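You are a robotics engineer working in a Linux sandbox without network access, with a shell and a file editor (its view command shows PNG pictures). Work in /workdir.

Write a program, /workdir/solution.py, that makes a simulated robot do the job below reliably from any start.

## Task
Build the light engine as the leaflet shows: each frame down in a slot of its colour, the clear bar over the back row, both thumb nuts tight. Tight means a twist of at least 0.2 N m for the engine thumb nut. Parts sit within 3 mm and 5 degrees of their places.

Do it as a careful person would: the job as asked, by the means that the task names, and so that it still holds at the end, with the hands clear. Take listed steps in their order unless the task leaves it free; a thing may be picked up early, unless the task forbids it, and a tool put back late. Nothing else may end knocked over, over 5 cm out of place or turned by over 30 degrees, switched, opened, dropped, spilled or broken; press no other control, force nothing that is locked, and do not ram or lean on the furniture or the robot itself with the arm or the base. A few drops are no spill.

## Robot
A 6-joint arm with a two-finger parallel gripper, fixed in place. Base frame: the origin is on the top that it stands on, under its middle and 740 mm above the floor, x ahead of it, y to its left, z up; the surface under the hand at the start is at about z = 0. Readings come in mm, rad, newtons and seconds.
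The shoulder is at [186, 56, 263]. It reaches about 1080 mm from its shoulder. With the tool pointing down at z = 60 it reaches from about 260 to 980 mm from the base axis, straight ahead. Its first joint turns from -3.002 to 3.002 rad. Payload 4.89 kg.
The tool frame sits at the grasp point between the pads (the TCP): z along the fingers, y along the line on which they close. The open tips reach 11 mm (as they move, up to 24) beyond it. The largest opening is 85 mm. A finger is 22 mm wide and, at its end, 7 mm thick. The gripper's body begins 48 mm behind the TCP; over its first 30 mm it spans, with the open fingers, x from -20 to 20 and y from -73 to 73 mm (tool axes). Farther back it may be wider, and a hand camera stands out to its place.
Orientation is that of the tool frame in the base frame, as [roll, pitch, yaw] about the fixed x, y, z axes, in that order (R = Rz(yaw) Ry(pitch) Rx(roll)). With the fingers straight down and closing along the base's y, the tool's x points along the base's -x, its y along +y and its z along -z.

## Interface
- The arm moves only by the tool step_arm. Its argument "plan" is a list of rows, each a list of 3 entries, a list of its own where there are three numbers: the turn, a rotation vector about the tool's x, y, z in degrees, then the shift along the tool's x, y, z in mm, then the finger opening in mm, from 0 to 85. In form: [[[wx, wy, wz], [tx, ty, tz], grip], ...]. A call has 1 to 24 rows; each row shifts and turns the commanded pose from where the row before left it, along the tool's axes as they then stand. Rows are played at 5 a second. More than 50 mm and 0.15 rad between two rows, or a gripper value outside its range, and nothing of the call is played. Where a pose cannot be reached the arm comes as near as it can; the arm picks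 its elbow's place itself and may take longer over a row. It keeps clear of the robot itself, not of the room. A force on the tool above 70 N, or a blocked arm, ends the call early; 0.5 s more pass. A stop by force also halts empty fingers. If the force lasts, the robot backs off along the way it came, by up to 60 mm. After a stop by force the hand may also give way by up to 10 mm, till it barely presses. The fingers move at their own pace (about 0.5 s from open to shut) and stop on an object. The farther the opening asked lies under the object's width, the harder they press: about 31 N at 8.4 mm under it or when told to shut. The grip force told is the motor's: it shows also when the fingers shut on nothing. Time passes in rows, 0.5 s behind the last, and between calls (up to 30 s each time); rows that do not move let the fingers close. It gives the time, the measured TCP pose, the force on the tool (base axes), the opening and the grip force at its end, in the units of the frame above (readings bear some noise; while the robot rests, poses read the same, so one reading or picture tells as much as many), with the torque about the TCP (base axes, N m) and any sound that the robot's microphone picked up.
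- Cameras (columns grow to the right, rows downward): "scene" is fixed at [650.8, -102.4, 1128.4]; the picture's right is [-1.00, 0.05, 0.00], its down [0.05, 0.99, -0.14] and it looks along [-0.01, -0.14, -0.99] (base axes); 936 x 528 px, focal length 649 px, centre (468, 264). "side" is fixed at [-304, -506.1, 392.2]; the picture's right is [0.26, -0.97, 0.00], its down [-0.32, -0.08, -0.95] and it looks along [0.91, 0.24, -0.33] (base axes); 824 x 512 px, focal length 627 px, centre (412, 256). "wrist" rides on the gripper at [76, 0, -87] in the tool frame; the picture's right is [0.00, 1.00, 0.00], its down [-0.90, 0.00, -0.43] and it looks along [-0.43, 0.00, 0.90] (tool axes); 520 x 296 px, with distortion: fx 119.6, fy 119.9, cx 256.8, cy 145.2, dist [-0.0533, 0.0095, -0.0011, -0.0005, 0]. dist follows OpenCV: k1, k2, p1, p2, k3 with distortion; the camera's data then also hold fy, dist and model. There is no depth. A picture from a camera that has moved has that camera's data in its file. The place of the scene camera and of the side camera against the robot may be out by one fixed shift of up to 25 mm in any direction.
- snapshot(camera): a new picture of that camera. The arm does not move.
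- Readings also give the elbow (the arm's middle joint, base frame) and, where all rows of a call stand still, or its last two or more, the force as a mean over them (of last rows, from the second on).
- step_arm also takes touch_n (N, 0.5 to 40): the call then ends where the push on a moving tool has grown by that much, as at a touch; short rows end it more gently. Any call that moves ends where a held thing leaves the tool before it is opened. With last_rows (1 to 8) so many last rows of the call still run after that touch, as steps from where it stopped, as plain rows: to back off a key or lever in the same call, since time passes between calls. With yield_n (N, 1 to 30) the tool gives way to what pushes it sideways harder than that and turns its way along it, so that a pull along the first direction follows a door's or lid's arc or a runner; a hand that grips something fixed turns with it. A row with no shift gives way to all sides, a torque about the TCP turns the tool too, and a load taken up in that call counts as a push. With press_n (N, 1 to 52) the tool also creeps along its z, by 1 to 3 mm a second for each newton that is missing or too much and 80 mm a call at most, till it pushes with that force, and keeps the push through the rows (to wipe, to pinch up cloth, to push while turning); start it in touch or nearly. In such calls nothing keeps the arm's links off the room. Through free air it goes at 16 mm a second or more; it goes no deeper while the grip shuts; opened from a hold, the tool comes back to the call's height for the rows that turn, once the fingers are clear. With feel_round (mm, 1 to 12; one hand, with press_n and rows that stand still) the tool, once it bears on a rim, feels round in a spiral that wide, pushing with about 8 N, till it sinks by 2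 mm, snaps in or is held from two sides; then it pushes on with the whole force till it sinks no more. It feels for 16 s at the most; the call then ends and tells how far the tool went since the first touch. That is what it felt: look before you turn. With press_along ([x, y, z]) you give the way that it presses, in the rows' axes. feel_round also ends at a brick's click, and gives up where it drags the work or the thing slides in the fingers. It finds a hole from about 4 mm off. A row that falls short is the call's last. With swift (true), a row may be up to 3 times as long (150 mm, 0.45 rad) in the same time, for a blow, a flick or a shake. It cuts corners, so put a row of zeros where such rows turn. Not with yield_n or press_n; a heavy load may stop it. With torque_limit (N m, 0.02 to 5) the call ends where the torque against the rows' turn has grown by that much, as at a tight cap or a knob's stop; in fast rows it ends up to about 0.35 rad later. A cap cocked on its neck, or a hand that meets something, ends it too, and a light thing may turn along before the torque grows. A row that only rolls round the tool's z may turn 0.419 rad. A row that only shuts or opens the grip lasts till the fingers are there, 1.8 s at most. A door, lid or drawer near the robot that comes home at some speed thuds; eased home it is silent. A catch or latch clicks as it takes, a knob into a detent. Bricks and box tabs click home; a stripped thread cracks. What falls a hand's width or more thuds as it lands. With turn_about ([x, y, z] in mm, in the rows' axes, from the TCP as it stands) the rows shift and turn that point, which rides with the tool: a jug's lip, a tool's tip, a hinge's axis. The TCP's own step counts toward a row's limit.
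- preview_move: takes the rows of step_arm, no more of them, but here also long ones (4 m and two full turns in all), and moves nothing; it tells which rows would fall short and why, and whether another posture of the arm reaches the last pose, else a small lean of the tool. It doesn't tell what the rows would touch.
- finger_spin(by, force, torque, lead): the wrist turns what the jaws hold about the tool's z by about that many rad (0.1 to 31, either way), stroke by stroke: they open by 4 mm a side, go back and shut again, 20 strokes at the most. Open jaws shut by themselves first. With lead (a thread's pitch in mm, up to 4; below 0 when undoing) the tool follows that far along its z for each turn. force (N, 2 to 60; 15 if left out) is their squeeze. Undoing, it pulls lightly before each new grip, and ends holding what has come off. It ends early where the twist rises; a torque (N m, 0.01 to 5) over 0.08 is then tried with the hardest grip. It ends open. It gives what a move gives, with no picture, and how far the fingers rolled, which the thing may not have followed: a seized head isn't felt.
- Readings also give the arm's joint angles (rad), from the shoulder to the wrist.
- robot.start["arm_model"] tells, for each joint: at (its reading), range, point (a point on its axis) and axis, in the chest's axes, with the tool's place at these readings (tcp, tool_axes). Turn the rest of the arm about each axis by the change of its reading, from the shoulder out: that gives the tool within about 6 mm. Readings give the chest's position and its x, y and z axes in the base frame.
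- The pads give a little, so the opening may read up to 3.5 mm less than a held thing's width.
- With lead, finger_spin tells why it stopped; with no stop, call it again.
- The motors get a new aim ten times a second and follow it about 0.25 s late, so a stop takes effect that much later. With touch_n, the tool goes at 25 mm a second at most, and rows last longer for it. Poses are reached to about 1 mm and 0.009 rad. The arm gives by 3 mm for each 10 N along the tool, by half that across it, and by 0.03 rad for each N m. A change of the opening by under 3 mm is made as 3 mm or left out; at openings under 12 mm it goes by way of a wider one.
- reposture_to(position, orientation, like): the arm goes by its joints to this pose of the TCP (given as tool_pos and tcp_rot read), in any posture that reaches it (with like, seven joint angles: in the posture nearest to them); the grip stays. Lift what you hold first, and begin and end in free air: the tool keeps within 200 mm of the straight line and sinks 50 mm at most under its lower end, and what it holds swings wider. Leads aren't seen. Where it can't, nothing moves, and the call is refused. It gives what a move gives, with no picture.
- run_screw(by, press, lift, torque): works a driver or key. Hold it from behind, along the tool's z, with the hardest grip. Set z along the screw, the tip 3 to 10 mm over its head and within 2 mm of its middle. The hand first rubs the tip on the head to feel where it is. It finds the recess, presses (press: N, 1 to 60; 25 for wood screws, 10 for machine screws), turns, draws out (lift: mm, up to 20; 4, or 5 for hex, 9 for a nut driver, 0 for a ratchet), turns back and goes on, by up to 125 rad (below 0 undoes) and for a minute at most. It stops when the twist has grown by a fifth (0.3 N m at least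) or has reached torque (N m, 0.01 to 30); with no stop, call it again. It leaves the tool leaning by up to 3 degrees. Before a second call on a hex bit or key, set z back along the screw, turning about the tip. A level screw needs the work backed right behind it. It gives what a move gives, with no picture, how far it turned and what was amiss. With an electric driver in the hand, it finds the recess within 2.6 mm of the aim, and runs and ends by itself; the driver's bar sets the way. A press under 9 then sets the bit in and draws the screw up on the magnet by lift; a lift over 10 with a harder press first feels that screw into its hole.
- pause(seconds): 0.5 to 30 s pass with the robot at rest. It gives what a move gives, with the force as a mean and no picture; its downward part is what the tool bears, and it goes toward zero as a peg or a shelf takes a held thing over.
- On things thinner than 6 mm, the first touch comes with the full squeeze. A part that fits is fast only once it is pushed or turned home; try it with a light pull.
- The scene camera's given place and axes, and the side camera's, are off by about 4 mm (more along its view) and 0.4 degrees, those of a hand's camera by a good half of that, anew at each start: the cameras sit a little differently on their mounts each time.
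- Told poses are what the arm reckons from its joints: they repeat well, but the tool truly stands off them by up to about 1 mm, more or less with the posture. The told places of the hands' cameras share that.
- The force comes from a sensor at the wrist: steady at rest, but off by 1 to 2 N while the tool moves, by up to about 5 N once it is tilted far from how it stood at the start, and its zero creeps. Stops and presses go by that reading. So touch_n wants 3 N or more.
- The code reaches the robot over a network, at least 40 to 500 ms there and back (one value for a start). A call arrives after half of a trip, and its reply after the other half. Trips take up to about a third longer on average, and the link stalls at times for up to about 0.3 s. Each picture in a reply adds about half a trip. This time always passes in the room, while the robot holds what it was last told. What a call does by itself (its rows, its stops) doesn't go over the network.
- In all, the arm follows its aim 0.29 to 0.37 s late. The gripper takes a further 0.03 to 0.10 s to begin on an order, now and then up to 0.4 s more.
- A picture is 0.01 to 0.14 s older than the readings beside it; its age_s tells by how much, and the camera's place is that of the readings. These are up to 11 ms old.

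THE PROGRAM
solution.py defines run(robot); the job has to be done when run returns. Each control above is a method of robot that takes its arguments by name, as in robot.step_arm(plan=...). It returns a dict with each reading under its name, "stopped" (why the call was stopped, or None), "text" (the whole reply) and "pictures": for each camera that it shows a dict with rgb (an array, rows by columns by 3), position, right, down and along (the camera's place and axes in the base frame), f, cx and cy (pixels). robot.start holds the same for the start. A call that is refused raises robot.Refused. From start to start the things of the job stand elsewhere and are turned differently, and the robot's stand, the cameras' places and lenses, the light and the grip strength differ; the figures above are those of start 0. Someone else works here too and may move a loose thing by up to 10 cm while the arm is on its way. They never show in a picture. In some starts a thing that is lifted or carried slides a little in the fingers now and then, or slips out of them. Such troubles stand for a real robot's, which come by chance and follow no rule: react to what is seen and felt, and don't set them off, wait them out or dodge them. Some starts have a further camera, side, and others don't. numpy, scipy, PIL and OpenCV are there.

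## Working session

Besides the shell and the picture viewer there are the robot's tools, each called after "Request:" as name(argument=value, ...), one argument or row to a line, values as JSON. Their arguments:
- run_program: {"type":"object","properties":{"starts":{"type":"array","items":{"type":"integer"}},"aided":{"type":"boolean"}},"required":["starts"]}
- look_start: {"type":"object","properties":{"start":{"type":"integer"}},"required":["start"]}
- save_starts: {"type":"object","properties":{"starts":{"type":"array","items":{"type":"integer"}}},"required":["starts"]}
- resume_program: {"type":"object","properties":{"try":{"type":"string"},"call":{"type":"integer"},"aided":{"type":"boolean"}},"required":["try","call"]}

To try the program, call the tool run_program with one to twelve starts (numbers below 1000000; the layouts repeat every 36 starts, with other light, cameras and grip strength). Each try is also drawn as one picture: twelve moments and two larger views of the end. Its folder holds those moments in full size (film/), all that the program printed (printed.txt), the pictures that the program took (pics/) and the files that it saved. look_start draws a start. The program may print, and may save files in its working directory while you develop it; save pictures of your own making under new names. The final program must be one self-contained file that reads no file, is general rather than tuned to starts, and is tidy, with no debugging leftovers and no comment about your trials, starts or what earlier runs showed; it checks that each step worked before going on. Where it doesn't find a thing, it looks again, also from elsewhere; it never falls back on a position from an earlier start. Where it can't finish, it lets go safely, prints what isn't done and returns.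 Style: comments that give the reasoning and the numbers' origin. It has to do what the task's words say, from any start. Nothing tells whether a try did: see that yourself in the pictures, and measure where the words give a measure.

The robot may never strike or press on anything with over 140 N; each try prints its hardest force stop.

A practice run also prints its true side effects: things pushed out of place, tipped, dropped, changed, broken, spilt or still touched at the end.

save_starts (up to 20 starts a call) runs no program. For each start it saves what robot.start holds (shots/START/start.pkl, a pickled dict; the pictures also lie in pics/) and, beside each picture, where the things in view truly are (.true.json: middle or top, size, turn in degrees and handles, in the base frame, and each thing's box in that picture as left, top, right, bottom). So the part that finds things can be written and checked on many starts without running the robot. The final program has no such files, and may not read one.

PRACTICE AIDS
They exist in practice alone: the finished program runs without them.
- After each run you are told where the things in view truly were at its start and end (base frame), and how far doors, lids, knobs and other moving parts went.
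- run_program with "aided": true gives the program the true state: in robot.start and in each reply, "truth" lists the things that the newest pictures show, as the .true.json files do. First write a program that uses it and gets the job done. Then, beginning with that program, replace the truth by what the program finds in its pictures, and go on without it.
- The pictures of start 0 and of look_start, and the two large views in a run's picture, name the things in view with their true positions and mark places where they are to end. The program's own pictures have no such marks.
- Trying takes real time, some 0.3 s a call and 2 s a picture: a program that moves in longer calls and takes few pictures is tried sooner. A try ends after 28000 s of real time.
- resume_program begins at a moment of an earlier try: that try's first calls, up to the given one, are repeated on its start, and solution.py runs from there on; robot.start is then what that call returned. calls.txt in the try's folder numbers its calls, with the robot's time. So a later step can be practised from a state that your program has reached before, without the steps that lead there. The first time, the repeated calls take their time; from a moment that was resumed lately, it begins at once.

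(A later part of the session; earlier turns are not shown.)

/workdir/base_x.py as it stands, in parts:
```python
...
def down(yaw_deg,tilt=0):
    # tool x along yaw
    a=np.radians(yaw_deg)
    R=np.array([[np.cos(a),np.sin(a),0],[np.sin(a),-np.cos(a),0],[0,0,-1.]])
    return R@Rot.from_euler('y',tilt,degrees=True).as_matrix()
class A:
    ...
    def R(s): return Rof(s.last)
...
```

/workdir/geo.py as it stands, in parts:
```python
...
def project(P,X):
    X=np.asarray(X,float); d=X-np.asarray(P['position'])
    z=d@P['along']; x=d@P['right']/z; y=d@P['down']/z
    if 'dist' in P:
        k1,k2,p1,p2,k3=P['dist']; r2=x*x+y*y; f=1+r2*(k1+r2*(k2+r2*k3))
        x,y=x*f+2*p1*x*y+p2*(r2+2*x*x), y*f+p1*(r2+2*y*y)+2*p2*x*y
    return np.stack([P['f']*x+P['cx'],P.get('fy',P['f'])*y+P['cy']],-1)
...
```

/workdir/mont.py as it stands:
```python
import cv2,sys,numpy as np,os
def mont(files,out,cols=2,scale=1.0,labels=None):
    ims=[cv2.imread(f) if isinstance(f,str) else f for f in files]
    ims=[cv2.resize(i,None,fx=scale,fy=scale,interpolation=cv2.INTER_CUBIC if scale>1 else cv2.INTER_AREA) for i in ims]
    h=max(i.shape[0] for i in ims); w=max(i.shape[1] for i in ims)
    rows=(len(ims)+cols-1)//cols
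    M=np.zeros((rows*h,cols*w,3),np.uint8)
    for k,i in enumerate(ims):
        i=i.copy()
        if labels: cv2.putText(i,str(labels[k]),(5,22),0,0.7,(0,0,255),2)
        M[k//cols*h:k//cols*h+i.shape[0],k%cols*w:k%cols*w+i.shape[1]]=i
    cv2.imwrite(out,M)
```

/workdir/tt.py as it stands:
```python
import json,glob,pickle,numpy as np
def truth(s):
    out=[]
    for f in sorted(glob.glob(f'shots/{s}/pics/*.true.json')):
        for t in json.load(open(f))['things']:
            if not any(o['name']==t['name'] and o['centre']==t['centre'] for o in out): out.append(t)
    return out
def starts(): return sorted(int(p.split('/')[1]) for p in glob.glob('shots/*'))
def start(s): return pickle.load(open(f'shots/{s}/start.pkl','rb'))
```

```bash
cd /workdir; python3 -c "
import pickle,numpy as np
from base_x import *
L=pickle.load(open('runs/006_start12/log.pkl','rb'))
p=np.array([500,-450,120.]);R=down(270)
for tag,w,t,tp,tr,q,F in L:
    p=p+R@np.array(t); R=R@Rot.from_rotvec(np.radians(w)).as_matrix()
    e=Rot.from_matrix(Rot.from_euler('xyz',tr).as_matrix()@R.T).as_rotvec()
    print(tag,*np.round(p,2),'|',*np.round(tp-p,2),'|',*np.round(e*1000).astype(int),'|',*[int(round(v*1000)) for v in q])
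" | awk 'NR<=50 || (NR>60 && NR%2==0) || NR>92'
```

```text
t0 500.0 -450.25 120.0 | 0.9 -0.25 -0.6 | -5 -1 2 | -1009 557 0 1751 2311 1574 -2581
t0 500.0 -450.5 120.0 | 0.9 0.0 -0.6 | -5 -1 2 | -1009 557 0 1751 2311 1574 -2581
t0 500.0 -450.75 120.0 | 0.8 -0.85 -0.6 | -5 -1 2 | -1011 557 0 1747 2309 1574 -2581
t0 500.0 -451.0 120.0 | 0.9 -0.5 -0.6 | -5 -1 2 | -1011 557 0 1747 2309 1574 -2581
t0 500.0 -451.25 120.0 | 0.9 -0.25 -0.6 | -5 -1 2 | -1011 557 0 1747 2309 1574 -2581
t0 500.0 -451.5 120.0 | 0.9 0.0 -0.6 | -5 -1 2 | -1011 557 0 1747 2309 1574 -2581
t0 500.0 -451.75 120.0 | 0.9 0.25 -0.6 | -5 -1 2 | -1011 557 0 1747 2309 1574 -2581
t0 500.0 -452.0 120.0 | 1.0 -0.7 -0.6 | -5 -1 2 | -1011 559 0 1745 2307 1574 -2583
t0 500.0 -452.25 120.0 | 1.0 -0.45 -0.6 | -5 -1 2 | -1011 559 0 1745 2309 1574 -2583
t0 500.0 -452.5 120.0 | 1.0 -0.2 -0.6 | -5 -1 2 | -1011 559 0 1745 2309 1574 -2583
t0 500.0 -452.75 120.0 | 1.0 0.15 -0.6 | -5 -1 2 | -1011 559 0 1745 2309 1574 -2583
t0 500.0 -453.0 120.0 | 1.0 0.4 -0.6 | -5 -1 2 | -1011 559 0 1745 2309 1574 -2583
t0 500.0 -452.75 120.0 | 1.0 0.15 -0.6 | -5 -1 2 | -1011 559 0 1745 2309 1574 -2583
t0 500.0 -452.5 120.0 | 1.0 -0.1 -0.6 | -5 -1 2 | -1011 559 0 1745 2309 1574 -2583
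t0 500.0 -452.25 120.0 | 1.0 -0.35 -0.6 | -5 -1 2 | -1011 559 0 1745 2309 1574 -2583
t0 500.0 -452.0 120.0 | 1.0 -0.6 -0.6 | -5 -1 2 | -1011 559 0 1745 2309 1574 -2583
t0 500.0 -451.75 120.0 | 1.0 -0.95 -0.6 | -5 -1 2 | -1011 559 0 1745 2309 1574 -2583
t0 500.0 -451.5 120.0 | 0.8 0.0 -0.6 | -5 -1 2 | -1011 557 0 1747 2309 1574 -2581
t0 500.0 -451.25 120.0 | 0.8 -0.25 -0.7 | -5 -1 2 | -1011 557 0 1747 2309 1574 -2581
t0 500.0 -451.0 120.0 | 0.8 -0.5 -0.6 | -5 -1 2 | -1011 557 0 1747 2309 1574 -2581
t0 500.0 -450.75 120.0 | 0.8 -0.85 -0.6 | -5 -1 2 | -1011 557 0 1747 2309 1574 -2581
t0 500.0 -450.5 120.0 | 0.8 -1.0 -0.7 | -5 -1 2 | -1011 557 0 1747 2309 1574 -2581
t0 500.0 -450.25 120.0 | 1.0 -0.25 -0.6 | -5 -1 2 | -1009 557 0 1751 2311 1574 -2581
t0 500.0 -450.0 120.0 | 0.9 -0.5 -0.7 | -5 -1 2 | -1009 557 0 1751 2311 1574 -2581
t1 499.75 -450.0 120.0 | 1.15 -0.5 -0.7 | -5 -1 2 | -1009 557 0 1751 2311 1574 -2581
t1 499.5 -450.0 120.0 | 0.2 -0.7 -0.5 | -5 -1 2 | -1011 555 0 1752 2311 1574 -2583
t1 499.25 -450.0 120.0 | 0.45 -0.7 -0.5 | -5 -1 2 | -1011 555 0 1752 2311 1574 -2583
t1 499.0 -450.0 120.0 | 0.7 -0.7 -0.5 | -5 -1 2 | -1011 555 0 1752 2311 1574 -2583
t1 498.75 -450.0 120.0 | 0.95 -0.6 -0.5 | -5 -1 2 | -1011 555 0 1752 2311 1574 -2583
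t1 498.5 -450.0 120.0 | 1.2 -0.7 -0.5 | -5 -1 2 | -1011 555 0 1752 2311 1574 -2583
t1 498.25 -450.0 120.0 | 0.65 -0.6 -0.8 | -5 -1 2 | -1012 553 0 1754 2313 1574 -2585
t1 498.0 -450.0 120.0 | 0.9 -0.6 -0.8 | -5 -1 2 | -1012 553 0 1754 2313 1574 -2585
t1 497.75 -450.0 120.0 | 1.15 -0.6 -0.8 | -5 -1 2 | -1012 553 0 1754 2313 1574 -2585
t1 497.5 -450.0 120.0 | 1.4 -0.6 -0.8 | -5 -1 2 | -1012 553 0 1754 2313 1574 -2585
t1 497.25 -450.0 120.0 | 1.65 -0.6 -0.8 | -5 -1 2 | -1012 553 0 1754 2313 1574 -2585
t1 497.0 -450.0 120.0 | 0.8 -0.6 -0.6 | -5 -1 2 | -1014 553 0 1758 2314 1574 -2585
t1 497.25 -450.0 120.0 | 0.55 -0.6 -0.7 | -5 -1 2 | -1014 553 0 1758 2314 1574 -2585
t1 497.5 -450.0 120.0 | 1.4 -0.5 -0.8 | -5 -1 2 | -1012 553 0 1754 2313 1574 -2583
t1 497.75 -450.0 120.0 | 1.05 -0.6 -0.8 | -5 -1 2 | -1012 553 0 1754 2313 1574 -2585
t1 498.0 -450.0 120.0 | 0.8 -0.6 -0.8 | -5 -1 2 | -1012 553 0 1754 2313 1574 -2585
t1 498.25 -450.0 120.0 | 0.55 -0.6 -0.8 | -5 -1 2 | -1012 553 0 1754 2313 1574 -2585
t1 498.5 -450.0 120.0 | 0.3 -0.6 -0.8 | -5 -1 2 | -1012 553 0 1754 2313 1574 -2585
t1 498.75 -450.0 120.0 | 0.95 -0.4 -0.9 | -5 -1 2 | -1011 555 0 1752 2311 1574 -2583
t1 499.0 -450.0 120.0 | 0.6 -0.5 -0.8 | -5 -1 2 | -1011 555 0 1752 2313 1574 -2583
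t1 499.25 -450.0 120.0 | 0.35 -0.5 -0.8 | -5 -1 2 | -1011 555 0 1752 2313 1574 -2583
t1 499.5 -450.0 120.0 | 0.1 -0.5 -0.8 | -5 -1 2 | -1011 555 0 1752 2313 1574 -2583
t1 499.75 -450.0 120.0 | -0.15 -0.5 -0.8 | -5 -1 2 | -1011 555 0 1752 2313 1574 -2583
t1 500.0 -450.0 120.0 | 0.9 -0.4 -0.8 | -5 -1 2 | -1009 557 0 1751 2311 1574 -2581
t2 500.0 -450.0 119.75 | 0.9 -0.4 -0.45 | -5 -1 2 | -1009 557 0 1751 2311 1574 -2581
t2 500.0 -450.0 119.5 | 0.8 -0.4 -0.2 | -5 -1 2 | -1009 557 0 1751 2311 1574 -2581
t2 500.0 -450.0 117.5 | 0.9 -0.5 -0.4 | -5 -1 2 | -1009 560 0 1751 2316 1574 -2581
t2 500.0 -450.0 118.0 | 1.0 -0.4 -0.1 | -5 -1 2 | -1009 559 0 1751 2313 1574 -2581
t2 500.0 -450.0 118.5 | 1.0 -0.4 -0.6 | -5 -1 2 | -1009 559 0 1751 2313 1574 -2581
t2 500.0 -450.0 119.0 | 0.8 -0.6 0.1 | -5 -1 2 | -1009 557 0 1751 2311 1574 -2581
t2 500.0 -450.0 119.5 | 0.8 -0.6 -0.5 | -5 -1 2 | -1009 557 0 1751 2311 1574 -2581
t2 500.0 -450.0 120.0 | 0.8 -0.6 -1.0 | -5 -1 2 | -1009 557 0 1751 2311 1574 -2581
rz 500.0 -450.0 120.0 | 0.7 -0.3 -0.1 | -5 0 -2 | -1009 555 0 1751 2309 1574 -2573
rz 500.0 -450.0 120.0 | 0.7 -0.3 -0.1 | -5 0 3 | -1009 555 0 1751 2309 1574 -2573
rz 500.0 -450.0 120.0 | 0.7 -0.3 -0.1 | -5 1 0 | -1009 555 0 1749 2309 1574 -2564
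rz 500.0 -450.0 120.0 | 0.7 -0.3 -0.1 | -5 1 5 | -1009 555 0 1749 2309 1574 -2564
rz 500.0 -450.0 120.0 | 0.7 -0.3 -0.2 | -5 1 2 | -1009 555 0 1751 2309 1574 -2555
rz 500.0 -450.0 120.0 | 0.7 -0.3 -0.2 | -5 1 -3 | -1009 555 0 1751 2309 1574 -2555
rz 500.0 -450.0 120.0 | 0.7 -0.3 -0.2 | -5 -1 0 | -1009 555 0 1751 2309 1574 -2564
rz 500.0 -450.0 120.0 | 0.7 -0.3 -0.2 | -5 0 3 | -1009 555 0 1751 2309 1574 -2573
rz 500.0 -450.0 120.0 | 0.7 -0.3 -0.2 | -5 0 -2 | -1009 555 0 1751 2309 1574 -2573
rz 500.0 -450.0 120.0 | 0.7 -0.3 -0.3 | -5 0 2 | -1009 555 0 1751 2309 1574 -2581
dn 500.0 -450.0 100.0 | 1.1 -0.6 -0.6 | -5 0 2 | -1009 590 0 1759 2353 1574 -2581
up 500.0 -450.0 120.0 | 1.0 -0.6 -0.6 | -5 0 2 | -1009 555 0 1751 2311 1574 -2581
dn 500.0 -450.0 100.0 | 0.8 -0.7 -0.0 | -5 0 2 | -1009 588 0 1759 2351 1574 -2581
up 500.0 -450.0 120.0 | 0.8 -0.7 -0.7 | -5 0 2 | -1009 557 0 1751 2311 1574 -2581
dn 500.0 -450.0 100.0 | 0.8 -0.4 -0.0 | -5 0 2 | -1009 588 0 1761 2353 1574 -2581
up 500.0 -450.0 120.0 | 0.8 -0.6 -0.4 | -5 0 2 | -1009 555 0 1751 2311 1574 -2581
dn 500.0 -450.0 100.0 | 0.8 -0.6 -0.3 | -5 0 2 | -1009 588 0 1759 2353 1574 -2581
up 500.0 -450.0 120.0 | 0.9 -0.2 -0.8 | -5 0 2 | -1009 557 0 1751 2313 1574 -2581
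dn 500.0 -450.0 100.0 | 0.5 -0.3 -0.4 | -5 0 2 | -1009 588 0 1761 2353 1574 -2581
up 500.0 -450.0 120.0 | 0.8 -0.4 -0.4 | -5 0 2 | -1009 555 0 1751 2311 1574 -2581
dn 500.0 -450.0 100.0 | 0.8 -0.5 -0.6 | -5 0 2 | -1009 590 0 1761 2353 1574 -2581
up 500.0 -450.0 120.0 | 0.6 -0.4 -0.6 | -5 0 2 | -1009 555 0 1751 2313 1574 -2581
dn2 500.0 -450.0 118.0 | 0.9 -0.2 -0.7 | -5 0 2 | -1009 559 0 1752 2314 1574 -2581
dn2 500.0 -450.0 116.0 | 0.7 -0.4 -0.9 | -5 0 2 | -1009 562 0 1752 2320 1574 -2581
dn2 500.0 -450.0 114.0 | 0.7 -0.3 -0.5 | -5 0 2 | -1009 565 0 1754 2323 1574 -2581
dn2 500.0 -450.0 112.0 | 0.6 -0.4 -0.9 | -5 0 2 | -1009 569 0 1756 2328 1574 -2581
dn2 500.0 -450.0 110.0 | 0.8 -0.3 -0.5 | -5 0 2 | -1009 572 0 1756 2334 1574 -2581
dn2 500.0 -450.0 108.0 | 0.6 -0.3 -0.3 | -5 0 2 | -1009 574 0 1758 2337 1574 -2581
dn2 500.0 -450.0 106.0 | 0.9 -0.4 -0.5 | -5 0 2 | -1009 578 0 1758 2340 1574 -2581
dn2 500.0 -450.0 104.0 | 0.6 -0.4 -0.6 | -5 0 2 | -1009 581 0 1759 2346 1574 -2581
dn2 500.0 -450.0 102.0 | 0.7 -0.6 -0.6 | -5 0 2 | -1009 585 0 1761 2349 1574 -2581
dn2 500.0 -450.0 100.0 | 0.7 -0.4 -0.6 | -5 0 2 | -1009 590 0 1761 2354 1574 -2581
dn2 500.0 -450.0 98.0 | 0.7 -0.7 -0.8 | -5 0 2 | -1009 593 0 1763 2358 1574 -2581
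dn2 500.0 -450.0 96.0 | 0.7 -0.5 -0.4 | -5 0 2 | -1009 595 0 1763 2363 1574 -2581
dn2 500.0 -450.0 94.0 | 0.8 -0.6 -0.5 | -5 0 2 | -1009 599 0 1765 2367 1574 -2581
dn2 500.0 -450.0 92.0 | 0.7 -0.6 -0.7 | -5 0 2 | -1009 602 0 1765 2372 1574 -2581
dn2 500.0 -450.0 90.0 | 0.9 -0.4 -0.6 | -5 0 2 | -1009 606 0 1765 2375 1574 -2581
dn5 500.0 -450.0 85.0 | 0.8 -0.7 -0.5 | -5 0 2 | -1009 614 0 1768 2386 1574 -2581
dn5 500.0 -450.0 80.0 | 0.7 -0.6 -0.4 | -5 0 2 | -1009 623 0 1770 2396 1574 -2581
dn5 500.0 -450.0 75.0 | 0.9 -0.3 -0.4 | -5 0 2 | -1009 632 0 1772 2407 1574 -2581
dn5 500.0 -450.0 70.0 | 0.9 -0.6 -0.8 | -5 0 2 | -1009 641 0 1772 2417 1574 -2581
dn5 500.0 -450.0 65.0 | 0.9 -0.7 -0.6 | -5 0 2 | -1009 649 0 1773 2428 1574 -2581
```

```bash
mkdir -p /workdir/src; cd /workdir; cat > src/vision.py <<'E'
import numpy as np
import cv2
from scipy.spatial.transform import Rotation


def rot(vector):
    return cv2.Rodrigues(np.asarray(vector, float))[0]


def rot_z(degrees):
    return rot([0, 0, np.radians(degrees)])


def pose(p=(0, 0, 0), R=None):
    T = np.eye(4)
    T[:3, 3] = p
    if R is not None:
        T[:3, :3] = R
    return T


def flat(x, y, z=0.0, yaw=0.0):
    return pose((x, y, z), rot_z(yaw))


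def inv(T):
    return pose(-T[:3, :3].T @ T[:3, 3], T[:3, :3].T)


def apply(T, X):
    return np.asarray(X, float) @ T[:3, :3].T + T[:3, 3]


def yaw_of(T):
    return np.degrees(np.arctan2(T[1, 0], T[0, 0]))


def nudged(T, d):
    return T @ pose(d[:3], rot(d[3:]))


def offset(A, B):
    D = inv(A) @ B
    return np.r_[D[:3, 3], Rotation.from_matrix(D[:3, :3]).as_rotvec()]


class Solid:
    def __init__(self, paint, T, size, round_=False):
        self.paint, self.T, self.half, self.round = paint, T, np.array(size, float) / 2, round_


def box(paint, x, y, z):
    lo, hi = np.array([x, y, z], float).T
    return Solid(paint, pose((lo + hi) / 2), np.abs(hi - lo))


def disc(paint, x, y, z, diameter):
    return Solid(paint, pose((x, y, (z[0] + z[1]) / 2)), (diameter, diameter, z[1] - z[0]), True)


def placed(T, solids):
    return [Solid(s.paint, T @ s.T, 2 * s.half, s.round) for s in solids]


HULL = np.array([[x, y, z] for x in (-1, 0, 1) for y in (-1, 0, 1) for z in (-1, 0, 1)], float)


class View:
    _rays = {}

    def __init__(self, picture):
        self.rgb = picture['rgb'].astype(np.float32)
        self.h, self.w = self.rgb.shape[:2]
        axes = np.array([picture[k] for k in ('right', 'down', 'along')], float).T
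        self.T = pose(picture['position'], Rotation.from_matrix(axes).as_matrix())
        self.f = np.array([picture['f'], picture.get('fy', picture['f'])], float)
        self.c = np.array([picture['cx'], picture['cy']], float)
        self.dist = np.array(picture.get('dist', np.zeros(5)), float)
        self.valid = np.ones((self.h, self.w), np.float32)

    def pixels(self, C):
        z = np.maximum(C[..., 2], 1.0)
        x, y = C[..., 0] / z, C[..., 1] / z
        k1, k2, p1, p2, k3 = self.dist
        r2 = np.minimum(x * x + y * y, 9.0)
        k = 1 + r2 * (k1 + r2 * (k2 + r2 * k3))
        return np.stack([x * k + 2 * p1 * x * y + p2 * (r2 + 2 * x * x),
                         y * k + 2 * p2 * x * y + p1 * (r2 + 2 * y * y)], -1) * self.f + self.c

    def project(self, X):
        return self.pixels(apply(inv(self.T), X))

    def rays(self, fine):
        key = (self.w, self.h, fine, *self.f, *self.c, *self.dist)
        if key not in View._rays:
            u, v = np.meshgrid((np.arange(self.w * fine) + 0.5) / fine - 0.5,
                               (np.arange(self.h * fine) + 0.5) / fine - 0.5)
            x, y = (u - self.c[0]) / self.f[0], (v - self.c[1]) / self.f[1]
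            if self.dist.any():
                for _ in range(25):
                    miss = (np.dstack([u, v]) - self.pixels(np.dstack([x, y, np.ones_like(x)]))) / self.f
                    x, y = x + 0.8 * miss[..., 0], y + 0.8 * miss[..., 1]
            View._rays[key] = (x.astype(np.float32), y.astype(np.float32))
        return View._rays[key]

    def window(self, T, solids, margin):
        X = np.concatenate([apply(T @ s.T, HULL * s.half) for s in solids])
        uv = self.project(X)
        lo = np.clip(np.floor(uv.min(0) - margin), 0, [self.w, self.h]).astype(int)
        hi = np.clip(np.ceil(uv.max(0) + margin + 1), 0, [self.w, self.h]).astype(int)
        return lo[0], lo[1], hi[0], hi[1]


def cast(solid, origin, d):
    hx, hy, hz = solid.half.astype(np.float32)
    with np.errstate(divide='ignore', invalid='ignore'):
        def slab(k, h):
            a, b = (-h - origin[k]) / d[k], (h - origin[k]) / d[k]
            return np.minimum(a, b), np.maximum(a, b)
        z_in, z_out = slab(2, hz)
        if solid.round:
            a = d[0] * d[0] + d[1] * d[1]
            side = origin[0] * d[1] - origin[1] * d[0]
            mid = -(origin[0] * d[0] + origin[1] * d[1]) / a
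            reach = np.sqrt(hx * hx * a - side * side) / a
            near, far = np.maximum(mid - reach, z_in), np.minimum(mid + reach, z_out)
            face = np.where(z_in >= near, 2, 0)
        else:
            (x_in, x_out), (y_in, y_out) = slab(0, hx), slab(1, hy)
            near = np.maximum(np.maximum(x_in, y_in), z_in)
            far = np.minimum(np.minimum(x_out, y_out), z_out)
            face = np.where(z_in >= near, 2, np.where(y_in >= near, 1, 0))
        return near, (near < far) & (near > 0), face


def render(view, bodies, window, fine):
    x0, y0, x1, y1 = window
    rx, ry = (r[y0 * fine:y1 * fine, x0 * fine:x1 * fine] for r in view.rays(fine))
    depth = np.full(rx.shape, 1e5, np.float32)
    label = np.zeros(rx.shape, np.int32)
    faces = {(-1, 'table', 2): 0}
    to_camera = inv(view.T)
    for number, (T, solids) in enumerate(bodies):
        if not solids:
            continue
        poses = to_camera @ T @ np.array([s.T for s in solids])
        hulls = (HULL * np.array([s.half for s in solids])[:, None]) @ poses[:, :3, :3].transpose(0, 2, 1) + poses[:, None, :3, 3]
        uv = (view.pixels(hulls) + 0.5 - [x0, y0]) * fine
        los = np.clip(uv.min(1) - fine, 0, rx.shape[::-1]).astype(int)
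        his = np.clip(uv.max(1) + fine + 1, 0, rx.shape[::-1]).astype(int)
        for s, M, lo, hi in zip(solids, poses, los, his):
            if lo[0] >= hi[0] or lo[1] >= hi[1]:
                continue
            part = np.s_[lo[1]:hi[1], lo[0]:hi[0]]
            R = M[:3, :3].astype(np.float32)
            d = [R[0, k] * rx[part] + R[1, k] * ry[part] + R[2, k] for k in range(3)]
            near, hit, face = cast(s, (-M[:3, :3].T @ M[:3, 3]).astype(np.float32), d)
            hit &= near < depth[part]
            if hit.any():
                sides = (0, 0, 2) if s.paint.endswith('.') else (0, 1, 2)
                codes = np.array([faces.setdefault((number, s.paint, k), len(faces)) for k in sides])
                np.copyto(depth[part], near, where=hit)
                np.copyto(label[part], codes[face], where=hit)
    return label, depth, list(faces), (rx, ry)


def blur(image, sigma):
    return cv2.GaussianBlur(image, (0, 0), sigma, borderType=cv2.BORDER_REPLICATE)


def smooth(image, cell):
    h, w = image.shape[:2]
    small = cv2.resize(image, (max(1, w // cell), max(1, h // cell)), interpolation=cv2.INTER_AREA)
    return cv2.resize(blur(small, 1.0), (w, h), interpolation=cv2.INTER_LINEAR)


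class Match:
    def __init__(self, view, bodies, window, fine=3, soften=0.0, sharp=0.9):
        self.view, self.bodies, self.window, self.fine = view, bodies, window, fine
        x0, y0, x1, y1 = window
        h, w = y1 - y0, x1 - x0
        self.label, self.depth, self.faces, self.rays = render(view, bodies, window, fine)
        self.sigma = float(np.hypot(sharp, soften))
        self.image = view.rgb[y0:y1, x0:x1]
        valid = view.valid[y0:y1, x0:x1]
        if soften:
            self.image, valid = blur(self.image, soften), np.clip(5 * blur(valid, soften) - 4, 0, 1)
        self.cell = (np.arange(h * fine)[:, None] // fine) * w + np.arange(w * fine) // fine
        n = len(self.faces)
        cover = np.bincount((self.label * (h * w) + self.cell).ravel(), minlength=n * h * w)
        cover = cover.astype(np.float32).reshape(n, h, w) / fine ** 2
        self.cover = cover = np.array([blur(c, self.sigma) for c in cover])
        A, I = cover.reshape(n, -1), self.image.reshape(-1, 3)
        self.area = A @ valid.ravel()
        weight = valid
        for _ in range(2):
            Aw = A * weight.ravel()
            mean = Aw @ I / (Aw.sum(1)[:, None] + 1e-6)
            self.colours = np.linalg.solve(Aw @ A.T + 0.3 * np.eye(n), Aw @ I + 0.3 * mean).astype(np.float32)
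            miss = self.image - (A.T @ self.colours).reshape(h, w, 3)
            weight = valid / (1 + (miss ** 2).sum(2) / 60 ** 2)
        self.shade = {}
        for k in np.flatnonzero(self.area > 100):
            inner = (cover[k] ** 4 * weight)[..., None]
            self.shade[k] = smooth(inner * miss, 4) / (smooth(inner, 4)[..., None] + 0.02)
        for k, shade in self.shade.items():
            miss = miss - cover[k][..., None] * shade
        self.miss, self.valid = miss, valid
        self.weight = valid / (1 + blur((miss ** 2).sum(2), 1.0) / 30 ** 2)

    def slopes(self, body=None):
        h, w = self.weight.shape
        owner = np.array([f[0] for f in self.faces])
        out = np.zeros((6, 3, h * w), np.float32)
        for axis, (one, two) in enumerate(((np.s_[:, :-1], np.s_[:, 1:]), (np.s_[:-1], np.s_[1:]))):
            edge = self.label[one] != self.label[two]
            a, b = self.label[one][edge], self.label[two][edge]
            first = self.depth[one][edge] < self.depth[two][edge]
            front = owner[np.where(first, a, b)]
            z = np.minimum(self.depth[one][edge], self.depth[two][edge])
            C = np.stack([self.rays[0][one][edge] * z, self.rays[1][one][edge] * z, z], 1).astype(float)
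            cells = self.cell[one][edge], self.cell[two][edge]
            jump = self.colours[b] - self.colours[a]
            for k, shade in self.shade.items():
                jump += ((b == k) * 1.0 - (a == k))[:, None] * shade.reshape(-1, 3)[cells[0]]
            if body is None:
                M, sign = np.eye(4), -1.0
            else:
                M, sign = inv(self.view.T) @ self.bodies[body][0], 1.0 * (front == body)
            base = self.view.pixels(C)[:, axis]
            grad = np.stack([self.view.pixels(C + 0.01 * M[:3, k])[:, axis] - base for k in range(3)], 1) / 0.01
            flow = np.c_[grad, np.cross(apply(inv(M), C), grad)] * np.reshape(sign, (-1, 1))
            for k in range(6):
                for c in range(3):
                    value = -flow[:, k] * jump[:, c] / (2 * self.fine)
                    out[k, c] += np.bincount(cells[0], value, h * w) + np.bincount(cells[1], value, h * w)
        return blur(np.ascontiguousarray(out.reshape(18, h, w).transpose(1, 2, 0)), self.sigma).reshape(h, w, 6, 3)

    def normal(self, body=None):
        J = self.slopes(body).transpose(0, 1, 3, 2).reshape(-1, 6).astype(float)
        Jw = J * np.repeat(self.weight.ravel(), 3)[:, None] / 30 ** 2
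        return Jw.T @ J, Jw.T @ self.miss.ravel()
E
cat > model0.py <<'E'
import sys; sys.path.insert(0,'/workdir/src')
from vision import *
PAR=dict(px=177.,py=101.,pz=3.,dx=172.,dy0=-32.,dy1=98.,dz=10.,lx0=-88.,lx1=-18.,ly0=-96.,
 tx0=28.,tx1=136.,ty0=-80.,ty1=-50.,row0=76.,row1=38.,rowg=36.,row2=2.,
 xa=-129.,xb=-93.,xc=-54.,xd=24.,x1=60.,x2=86.,x3=112.,x4=138.,side=34.,post0=-162.,post1=163.,postd=16.,postz=51.,studd=6.,studz=68.,
 gin=19.,gout=22.,glip=15.,gw=4.,gwo=7.,gz=30.,pl=15.,pw=6.,
 fx=113.,fin=21.,fout=24.,flip=18.,fw=7.,fwo=10.,fz=28.,
 qin=16.,qout=19.,qlip=9.,qz=18.,
 ly=-35.,lin=27.,lout=30.,llip=23.,lw=3.,lwo=6.,lz=34.)
def channels(a,b,lip,w,wo,z):
    out=[]
    for s in (-1,1):
        out+=[box('guide.',(s*a,s*b),(-wo,wo),z)]+[box('guide.',(s*lip,s*a),(t*w,t*wo),z) for t in (-1,1)]
    return out
def slots(p):
    g=type('o',(),p)
    return [('red',g.xc-g.side,g.row2,90),('green',g.xc,g.rowg,0),('blue',g.xc+g.side,g.row2,90),('brown',g.xa,g.row0,45),('brown',g.xa,g.row2,-45),('brown',g.xd,g.row2,45),
      ('yellow',g.xd,g.row0,45),('purple',g.xc,g.row0,45),('orange',g.xa,g.row1,0),('orange',g.xb,g.row0,90),('teal',g.x1,g.row0,90),('pink',g.x2,g.row0,90),('white',g.x3,g.row0,90),('white',g.x4,g.row0,90)]
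def engine(p):
    g=type('o',(),p)
    S=[box('plate',(-g.px,g.px),(-g.py,g.py),(0,g.pz)),box('deck',(-g.dx,g.dx),(g.dy0,g.dy1),(g.pz,g.dz)),box('deck',(g.lx0,g.lx1),(g.ly0,g.dy0),(g.pz,g.dz)),box('label.',(g.tx0,g.tx1),(g.ty0,g.ty1),(0,g.pz+.2))]
    for c,x,y,a in slots(p):
        S+=placed(flat(x,y,0,a),[box(c+'.',(-g.pl,g.pl),(-g.pw,g.pw),(5,g.dz+.2))]+channels(g.gin,g.gout,g.glip,g.gw,g.gwo,(g.dz,g.gz)))
    S+=placed(flat(g.fx,g.row2),channels(g.fin,g.fout,g.flip,g.fw,g.fwo,(g.dz,g.fz)))
    S+=placed(flat(g.xc,g.row2),channels(g.qin,g.qout,g.qlip,g.qin,g.qout,(g.dz,g.qz)))
    S+=placed(flat(g.xc,g.ly),channels(g.lin,g.lout,g.llip,g.lw,g.lwo,(g.dz,g.lz)))
    for x in (g.post0,g.post1): S+=[disc('guide.',x,g.row0,(g.dz,g.postz),g.postd),disc('stud',x,g.row0,(g.postz,g.studz),g.studd)]
    return S
def finger_mask(v):
    m=np.ones((v.h,v.w),np.float32)
    cv2.fillPoly(m,[np.array([(30,296),(140,195),(170,186),(200,158),(220,158),(220,195),(205,220),(305,220),(292,195),(292,158),(312,158),(342,186),(375,195),(485,296)])],0)
    return m
def show(M,f=3):
    im=np.clip(np.hstack([M.image,M.image-M.miss,128+2*M.miss*M.valid[...,None]]),0,255).astype(np.uint8)[:,:,::-1]
    return cv2.resize(im,None,fx=f,fy=f,interpolation=cv2.INTER_CUBIC)
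def fitcam(v,bodies,win,steps=(3,3,2,2,1,1,0,0,0),sharp=0.9):
    for s in steps:
        M=Match(v,bodies,win,2 if s>1 else 3,s,sharp); H,g=M.normal()
        v.T=nudged(v.T,np.linalg.solve(H+np.diag([1e-3]*3+[1e3]*3),g))
    return M
E
cat > t1.py <<'E'
from model0 import *
import pickle,time
from mont import mont
S=pickle.load(open('runs/005_start12/shots.pkl','rb'))
E=engine(PAR); T=flat(501,-270)
ims=[]
for i in (25,6,2):
    v=View(S[i]);T0=v.T.copy()
    if S[i]['cam']=='wrist': v.valid=finger_mask(v)
    win=v.window(T,E,4); t=time.time()
    M=fitcam(v,[(T,E)],win); print(time.time()-t,offset(T0,v.T).round(4),np.sqrt((M.miss**2*M.valid[...,None]).mean()))
    ims.append(show(M,1900/3/M.image.shape[1]))
cv2.imwrite('v/a.png',np.vstack([i[:,:1890] for i in ims]))
E
python3 t1.py
```

```text
0.7383575439453125 [-2.11719e+01 -3.94128e+01 -8.77330e+00 -3.61000e-02  1.89000e-02
  2.90000e-03] 19.73995
3.4293718338012695 [ 3.8799  0.7256  0.3427  0.0065 -0.016   0.0049] 16.832914
1.0461649894714355 [ 4.0075 -2.5399  0.9209 -0.0103 -0.0142  0.0053] 18.952013
```

View /workdir/v/a.png

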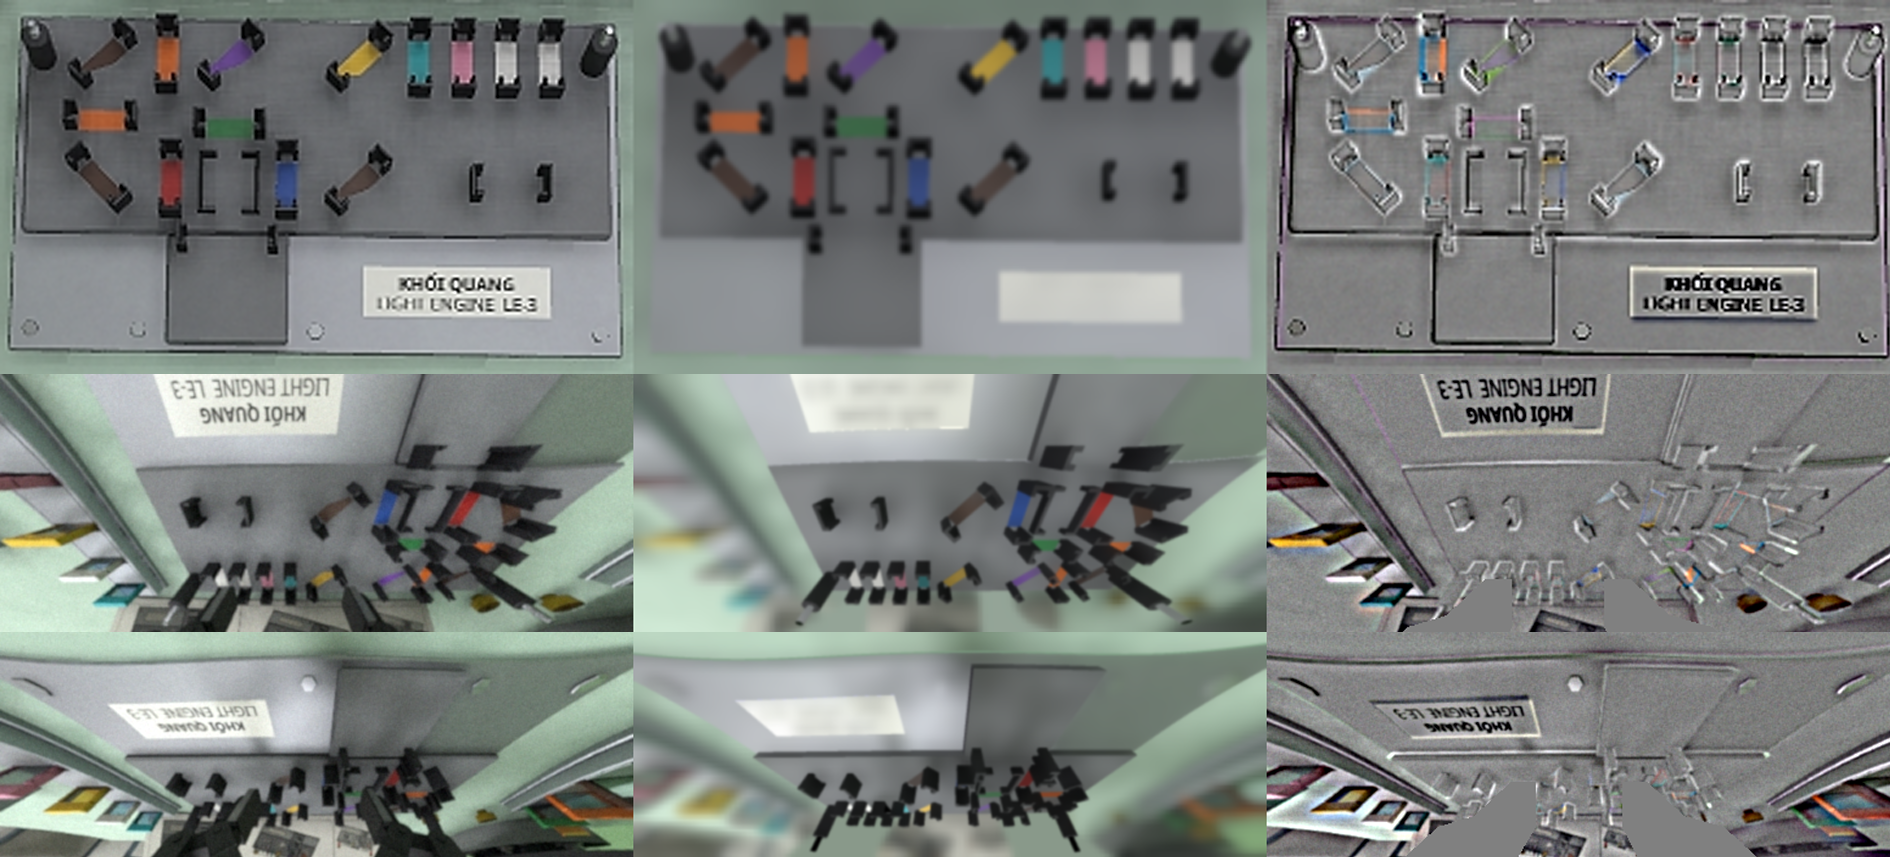

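```bash
cd /workdir; cat >> model0.py <<'E'
PAINT={'table':(150,175,152),'plate':(140,140,146),'deck':(98,98,101),'label':(185,185,178),'guide':(28,29,28),'stud':(120,120,120),
 'red':(150,42,42),'green':(48,105,58),'blue':(48,68,135),'brown':(80,60,54),'yellow':(195,160,55),'purple':(95,55,140),'orange':(195,100,45),'teal':(55,135,138),'pink':(190,115,145),'white':(190,190,188)}
def plan_view(v,x,y,z,step):
    gx,gy=np.meshgrid(np.arange(x[0],x[1],step),np.arange(y[0],y[1],step))
    return np.dstack([gx,gy,np.full(gx.shape,float(z))])
def sample(v,X,img=None):
    uv=v.project(X).astype(np.float32)
    return cv2.remap(v.rgb if img is None else img,uv[...,0],uv[...,1],cv2.INTER_LINEAR)
def top_template(solids,half,step):
    gx,gy=np.meshgrid(np.arange(-half[0],half[0]+.1,step/3.),np.arange(-half[1],half[1]+.1,step/3.))
    im=np.zeros(gx.shape+(3,),np.float32);im[:]=PAINT['table']
    for s in sorted(solids,key=lambda s:s.T[2,3]+s.half[2]):
        L=apply(inv(s.T),np.dstack([gx,gy,0*gx]))
        im[(abs(L[...,0])<s.half[0])&(abs(L[...,1])<s.half[1])]=PAINT[s.paint.strip('.')]
    return blur(im,2)[::3,::3]
def find_engine(v,E):
    step=4.;tp=top_template(E,(188,112),step);best=(-1,)
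    g=np.arange(-640,641,step);gx,gy=np.meshgrid(g,g);src=blur(v.rgb,1.0)
    for a in range(0,360,4):
        T=flat(550,-150,10,a)
        im=sample(v,apply(T,np.dstack([gx,gy,0*gx])),src)
        _,m,_,(i,j)=cv2.minMaxLoc(cv2.matchTemplate(im,tp,cv2.TM_CCOEFF_NORMED))
        if m>best[0]: best=(m,T@flat(g[i]+188,g[j]+112,-10))
    return best
def fitbody(v,bodies,win,steps=(4,4,3,3,2,2,1,1,0,0,0),dof=(0,1,5),sharp=0.9):
    dof=list(dof)
    for s in steps:
        M=Match(v,bodies,win,2 if s>1 else 3,s,sharp); H,g=M.normal(0)
        d=np.zeros(6); d[dof]=np.linalg.solve((H+np.diag([1e-3]*3+[1e1]*3))[np.ix_(dof,dof)],g[dof])
        bodies[0]=(nudged(bodies[0][0],d),bodies[0][1])
    return bodies[0][0],M
E
cat > t2.py <<'E'
from model0 import *
from tt import *
import pickle,time
E=engine(PAR);out={}
for s in starts():
    v=View(start(s)['pictures']['scene']);t=time.time()
    m,T=find_engine(v,E)
    T,M=fitbody(v,[(T,E)],v.window(T,E,8),dof=(0,1,2,5),sharp=0.7)
    T0=T.copy();M=fitcam(v,[(T,E)],v.window(T,E,4),(0,0,0),0.7)
    posts=apply(T,[[-162,76,0],[163,76,0]])
    print(s,round(m,2),T[:3,3].round(),round(yaw_of(T),1),np.hypot(posts[:,0]-60,posts[:,1]).round(),round(float(np.sqrt((M.miss**2).mean())),1),round(time.time()-t,1),start(s)['arm_model']['point'][0])
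    out[s]=(T,v.T)
pickle.dump(out,open('eng_scene.pkl','wb'))
E
python3 t2.py
```

```text
0 0.85 [ 598. -384.  -13.] 179.9 [838. 593.] 16.1 3.1 [60.0, 0.0, 0.0]
1 0.8 [ 600. -169.  -17.] 0.2 [389. 709.] 17.2 2.8 [60.0, 0.0, 0.0]
2 0.84 [ 589. -378.   -4.] 179.9 [827. 583.] 13.4 2.8 [60.0, 0.0, 0.0]
3 0.8 [ 545. -272.  -13.] 0.3 [378. 677.] 26.4 3.8 [60.0, 0.0, 0.0]
5 0.83 [ 607. -164.  -16.] 0.2 [394. 715.] 21.5 3.2 [60.0, 0.0, 0.0]
6 0.83 [ 542. -275.  -11.] 0.4 [377. 674.] 17.8 2.9 [60.0, 0.0, 0.0]
7 0.84 [ 586. -385.   -5.] -179.7 [828. 588.] 22.4 5.1 [60.0, 0.0, 0.0]
8 0.82 [705. 152. -12.] -135.2 [841. 583.] 25.1 3.5 [60.0, 0.0, 0.0]
9 0.84 [ 552. -269.  -13.] 0.9 [383. 681.] 15.7 2.6 [60.0, 0.0, 0.0]
10 0.86 [ 553. -268.  -16.] 0.1 [383. 684.] 15.7 3.1 [60.0, 0.0, 0.0]
11 0.85 [ 603. -379.    0.] -180.0 [840. 593.] 16.2 3.4 [60.0, 0.0, 0.0]
12 0.78 [ 501. -269.   -4.] 0.2 [340. 634.] 19.0 3.3 [60.0, 0.0, 0.0]
13 0.86 [ 611. -280.  -17.] -179.8 [797. 527.] 15.5 3.6 [60.0, 0.0, 0.0]
14 0.78 [ 486. -219.  -12.] 0.2 [300. 605.] 23.4 3.5 [60.0, 0.0, 0.0]
15 0.85 [ 604. -218.  -11.] 0.3 [408. 721.] 18.2 2.6 [60.0, 0.0, 0.0]
16 0.84 [ 500. -273.  -11.] 0.4 [341. 633.] 23.6 3.5 [60.0, 0.0, 0.0]
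17 0.82 [ 548. -262.  -14.] -0.3 [376. 678.] 22.6 3.4 [60.0, 0.0, 0.0]
18 0.82 [ 493. -278.  -12.] 0.3 [338. 629.] 19.1 3.7 [60.0, 0.0, 0.0]
19 0.87 [ 550. -265.  -20.] 0.1 [379. 680.] 12.8 3.6 [60.0, 0.0, 0.0]
20 0.85 [ 600. -387.   -6.] -179.7 [841. 598.] 14.2 3.9 [60.0, 0.0, 0.0]
21 0.84 [ 591. -221.  -11.] 0.3 [397. 709.] 15.5 2.6 [60.0, 0.0, 0.0]
22 0.84 [ 602. -164.  -12.] -0.0 [390. 711.] 15.8 3.2 [60.0, 0.0, 0.0]
23 0.82 [621. -85. -14.] -44.8 [507. 745.] 23.9 3.5 [60.0, 0.0, 0.0]
24 0.84 [ 595. -117.  -26.] 0.3 [375. 698.] 21.2 3.6 [60.0, 0.0, 0.0]
25 0.9 [ 601. -378.   -2.] -179.6 [837. 592.] 14.4 3.0 [60.0, 0.0, 0.0]
26 0.84 [ 612. -218.   -8.] 0.2 [415. 729.] 18.4 2.6 [60.0, 0.0, 0.0]
27 0.86 [ 602. -120.  -11.] 0.4 [382. 706.] 20.3 3.4 [60.0, 0.0, 0.0]
28 0.82 [ 546. -271.  -17.] 0.2 [378. 677.] 21.3 3.5 [60.0, 0.0, 0.0]
29 0.79 [621. -82. -16.] -44.4 [506. 745.] 18.1 3.0 [60.0, 0.0, 0.0]
30 0.82 [ 552. -269.  -13.] 0.4 [383. 682.] 20.0 3.6 [60.0, 0.0, 0.0]
31 0.83 [ 591. -384.   -9.] -179.7 [832. 590.] 18.0 2.9 [60.0, 0.0, 0.0]
32 0.86 [ 452. -274.  -13.] -0.0 [303. 589.] 12.8 2.5 [60.0, 0.0, 0.0]
33 0.82 [ 548. -267.   -9.] 0.1 [378. 678.] 20.3 2.6 [60.0, 0.0, 0.0]
34 0.8 [ 503. -264.   -1.] 0.4 [338. 633.] 17.7 3.1 [60.0, 0.0, 0.0]
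35 0.82 [ 605. -212.   -7.] 0.3 [406. 720.] 13.4 3.5 [60.0, 0.0, 0.0]
36 0.84 [ 594. -383.  -12.] 180.0 [834. 590.] 19.5 3.0 [60.0, 0.0, 0.0]
37 0.88 [ 589. -174.   -7.] 0.1 [380. 699.] 15.1 2.9 [60.0, 0.0, 0.0]
38 0.85 [ 600. -380.   -1.] -179.9 [837. 592.] 11.4 2.7 [60.0, 0.0, 0.0]
40 0.87 [ 596. -222.  -18.] 0.3 [401. 713.] 15.4 2.9 [60.0, 0.0, 0.0]
```

```bash
cd /workdir; cat > shapefit.py <<'E'
from model0 import *
import multiprocessing as mp
cv2.setNumThreads(1)
def pred_with(M,bodies):
    lab,dep,faces,_=render(M.view,bodies,M.window,M.fine)
    idx={f:i for i,f in enumerate(M.faces)}
    mapi=np.array([idx.get(f,idx.get((f[0],f[1],2),0)) for f in faces]); lab=mapi[lab]
    h,w=M.weight.shape
    ch=lab!=M.label
    a,b,cell=M.label[ch],lab[ch],M.cell[ch]
    jump=M.colours[b]-M.colours[a]
    for k,sh in M.shade.items(): jump+=((b==k)*1.0-(a==k))[:,None]*sh.reshape(-1,3)[cell]
    d=np.stack([np.bincount(cell,jump[:,c],h*w) for c in range(3)],1).reshape(h,w,3).astype(np.float32)/M.fine**2
    return blur(d,M.sigma)
def view_system(args):
    v,T,build,p,keys,sharp,soft,win=args
    S=build(p); win=win or v.window(T,S,5)
    M=Match(v,[(T,S)],win,3,soft,sharp)
    cols=[]
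    for k in keys:
        q=dict(p);q[k]+=0.6;r=dict(p);r[k]-=0.6
        cols.append(((pred_with(M,[(T,build(q))])-pred_with(M,[(T,build(r))]))/1.2).ravel())
    J=np.c_[np.array(cols).T,M.slopes().transpose(0,1,3,2).reshape(-1,6)].astype(float)
    Jw=J*np.repeat(M.weight.ravel(),3)[:,None]/900
    return Jw.T@J,Jw.T@M.miss.ravel(),float(np.sqrt((M.miss**2*M.weight[...,None]).mean()))
def shapefit(views,build,p,keys,iters,priors=None,soft=0.5):
    # views: list of dict(v,T,sharp,prior(6) or None)
    n=len(keys)
    for it in range(iters):
        with mp.Pool(2) as pool: R=pool.map(view_system,[(w['v'],w['T'],build,p,keys,w['sharp'],soft,w.get('win')) for w in views],1)
        N=n+6*len(views);H=np.zeros((N,N));g=np.zeros(N)
        for i,(h,gg,e) in enumerate(R):
            ix=np.r_[np.arange(n),n+6*i+np.arange(6)];H[np.ix_(ix,ix)]+=h;g[ix]+=gg
            H[ix[n:],ix[n:]]+=views[i].get('damp',[1e-3]*3+[1e3]*3)
        H[np.arange(n),np.arange(n)]+=0.3
        d=np.linalg.solve(H,g)
        for k,x in zip(keys,d): p[k]=round(p[k]+float(np.clip(x,-1.5,1.5)),2)
        for i,w in enumerate(views): w['v'].T=nudged(w['v'].T,d[n+6*i:n+6*i+6])
        print(it,np.round(np.mean([r[2] for r in R]),2),np.abs(d[:n]).max().round(2),flush=True)
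    print(p)
    return p
E
cat > t3.py <<'E'
from shapefit import *
from tt import *
import pickle
ES=pickle.load(open('eng_scene.pkl','rb'));E=engine(PAR)
views=[]
for s in (3,7,12,16,22,30,35,18):
    v=View(start(s)['pictures']['scene']);T,v.T=ES[s];views.append(dict(v=v,T=T,sharp=0.6))
for s in (3,16,0,7):
    v=View(start(s)['pictures']['side']);T=ES[s][0]
    M=fitcam(v,[(T,E)],v.window(T,E,8),(4,4,3,3,2,2,1,1,0,0),0.6);views.append(dict(v=v,T=T,sharp=0.6))
S=pickle.load(open('runs/005_start12/shots.pkl','rb'));T=flat(501,-270)
S4=pickle.load(open('runs/004_start12/shots.pkl','rb'))
for P in [S[i] for i in (1,3,5,6,7,8)]+[S4[i] for i in (6,7,8)]:
    v=View(P);v.valid=finger_mask(v);M=fitcam(v,[(T,E)],v.window(T,E,4));views.append(dict(v=v,T=T,sharp=0.9))
p=dict(PAR);p.update(gwo=6.,fwo=9.,lwo=5.,postd=15.)
keys=[k for k in p if k not in('xa','x4','row0','dz')]
p=shapefit(views,engine,p,keys,5)
pickle.dump((p,views),open('fit1.pkl','wb'))
E
time timeout 570 python3 t3.py
```

```text
0 7.92 1.8
1 7.6 1.67
2 7.44 1.12
3 7.37 0.44
4 7.32 0.21
{'px': 178.55, 'py': 100.71, 'pz': 3.61, 'dx': 174.48, 'dy0': -30.21, 'dy1': 102.68, 'dz': 10.0, 'lx0': -88.76, 'lx1': -16.76, 'ly0': -96.65, 'tx0': 27.57, 'tx1': 138.27, 'ty0': -78.04, 'ty1': -47.1, 'row0': 76.0, 'row1': 38.0, 'rowg': 33.84, 'row2': -0.17, 'xa': -129.0, 'xb': -90.72, 'xc': -52.81, 'xd': 23.55, 'x1': 59.91, 'x2': 86.03, 'x3': 112.23, 'x4': 138.0, 'side': 34.07, 'post0': -164.94, 'post1': 164.37, 'postd': 15.18, 'postz': 50.42, 'studd': 4.69, 'studz': 69.17, 'gin': 19.07, 'gout': 21.35, 'glip': 14.57, 'gw': 3.52, 'gwo': 6.15, 'gz': 30.91, 'pl': 13.79, 'pw': 6.11, 'fx': 112.94, 'fin': 21.08, 'fout': 23.31, 'flip': 16.71, 'fw': 6.66, 'fwo': 9.05, 'fz': 28.29, 'qin': 15.84, 'qout': 18.5, 'qlip': 7.69, 'qz': 17.96,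 'ly': -36.15, 'lin': 27.05, 'lout': 29.72, 'llip': 23.38, 'lw': 3.55, 'lwo': 6.3, 'lz': 31.27}
real	3m8.433s
user	5m41.905s
sys	0m10.924s
```

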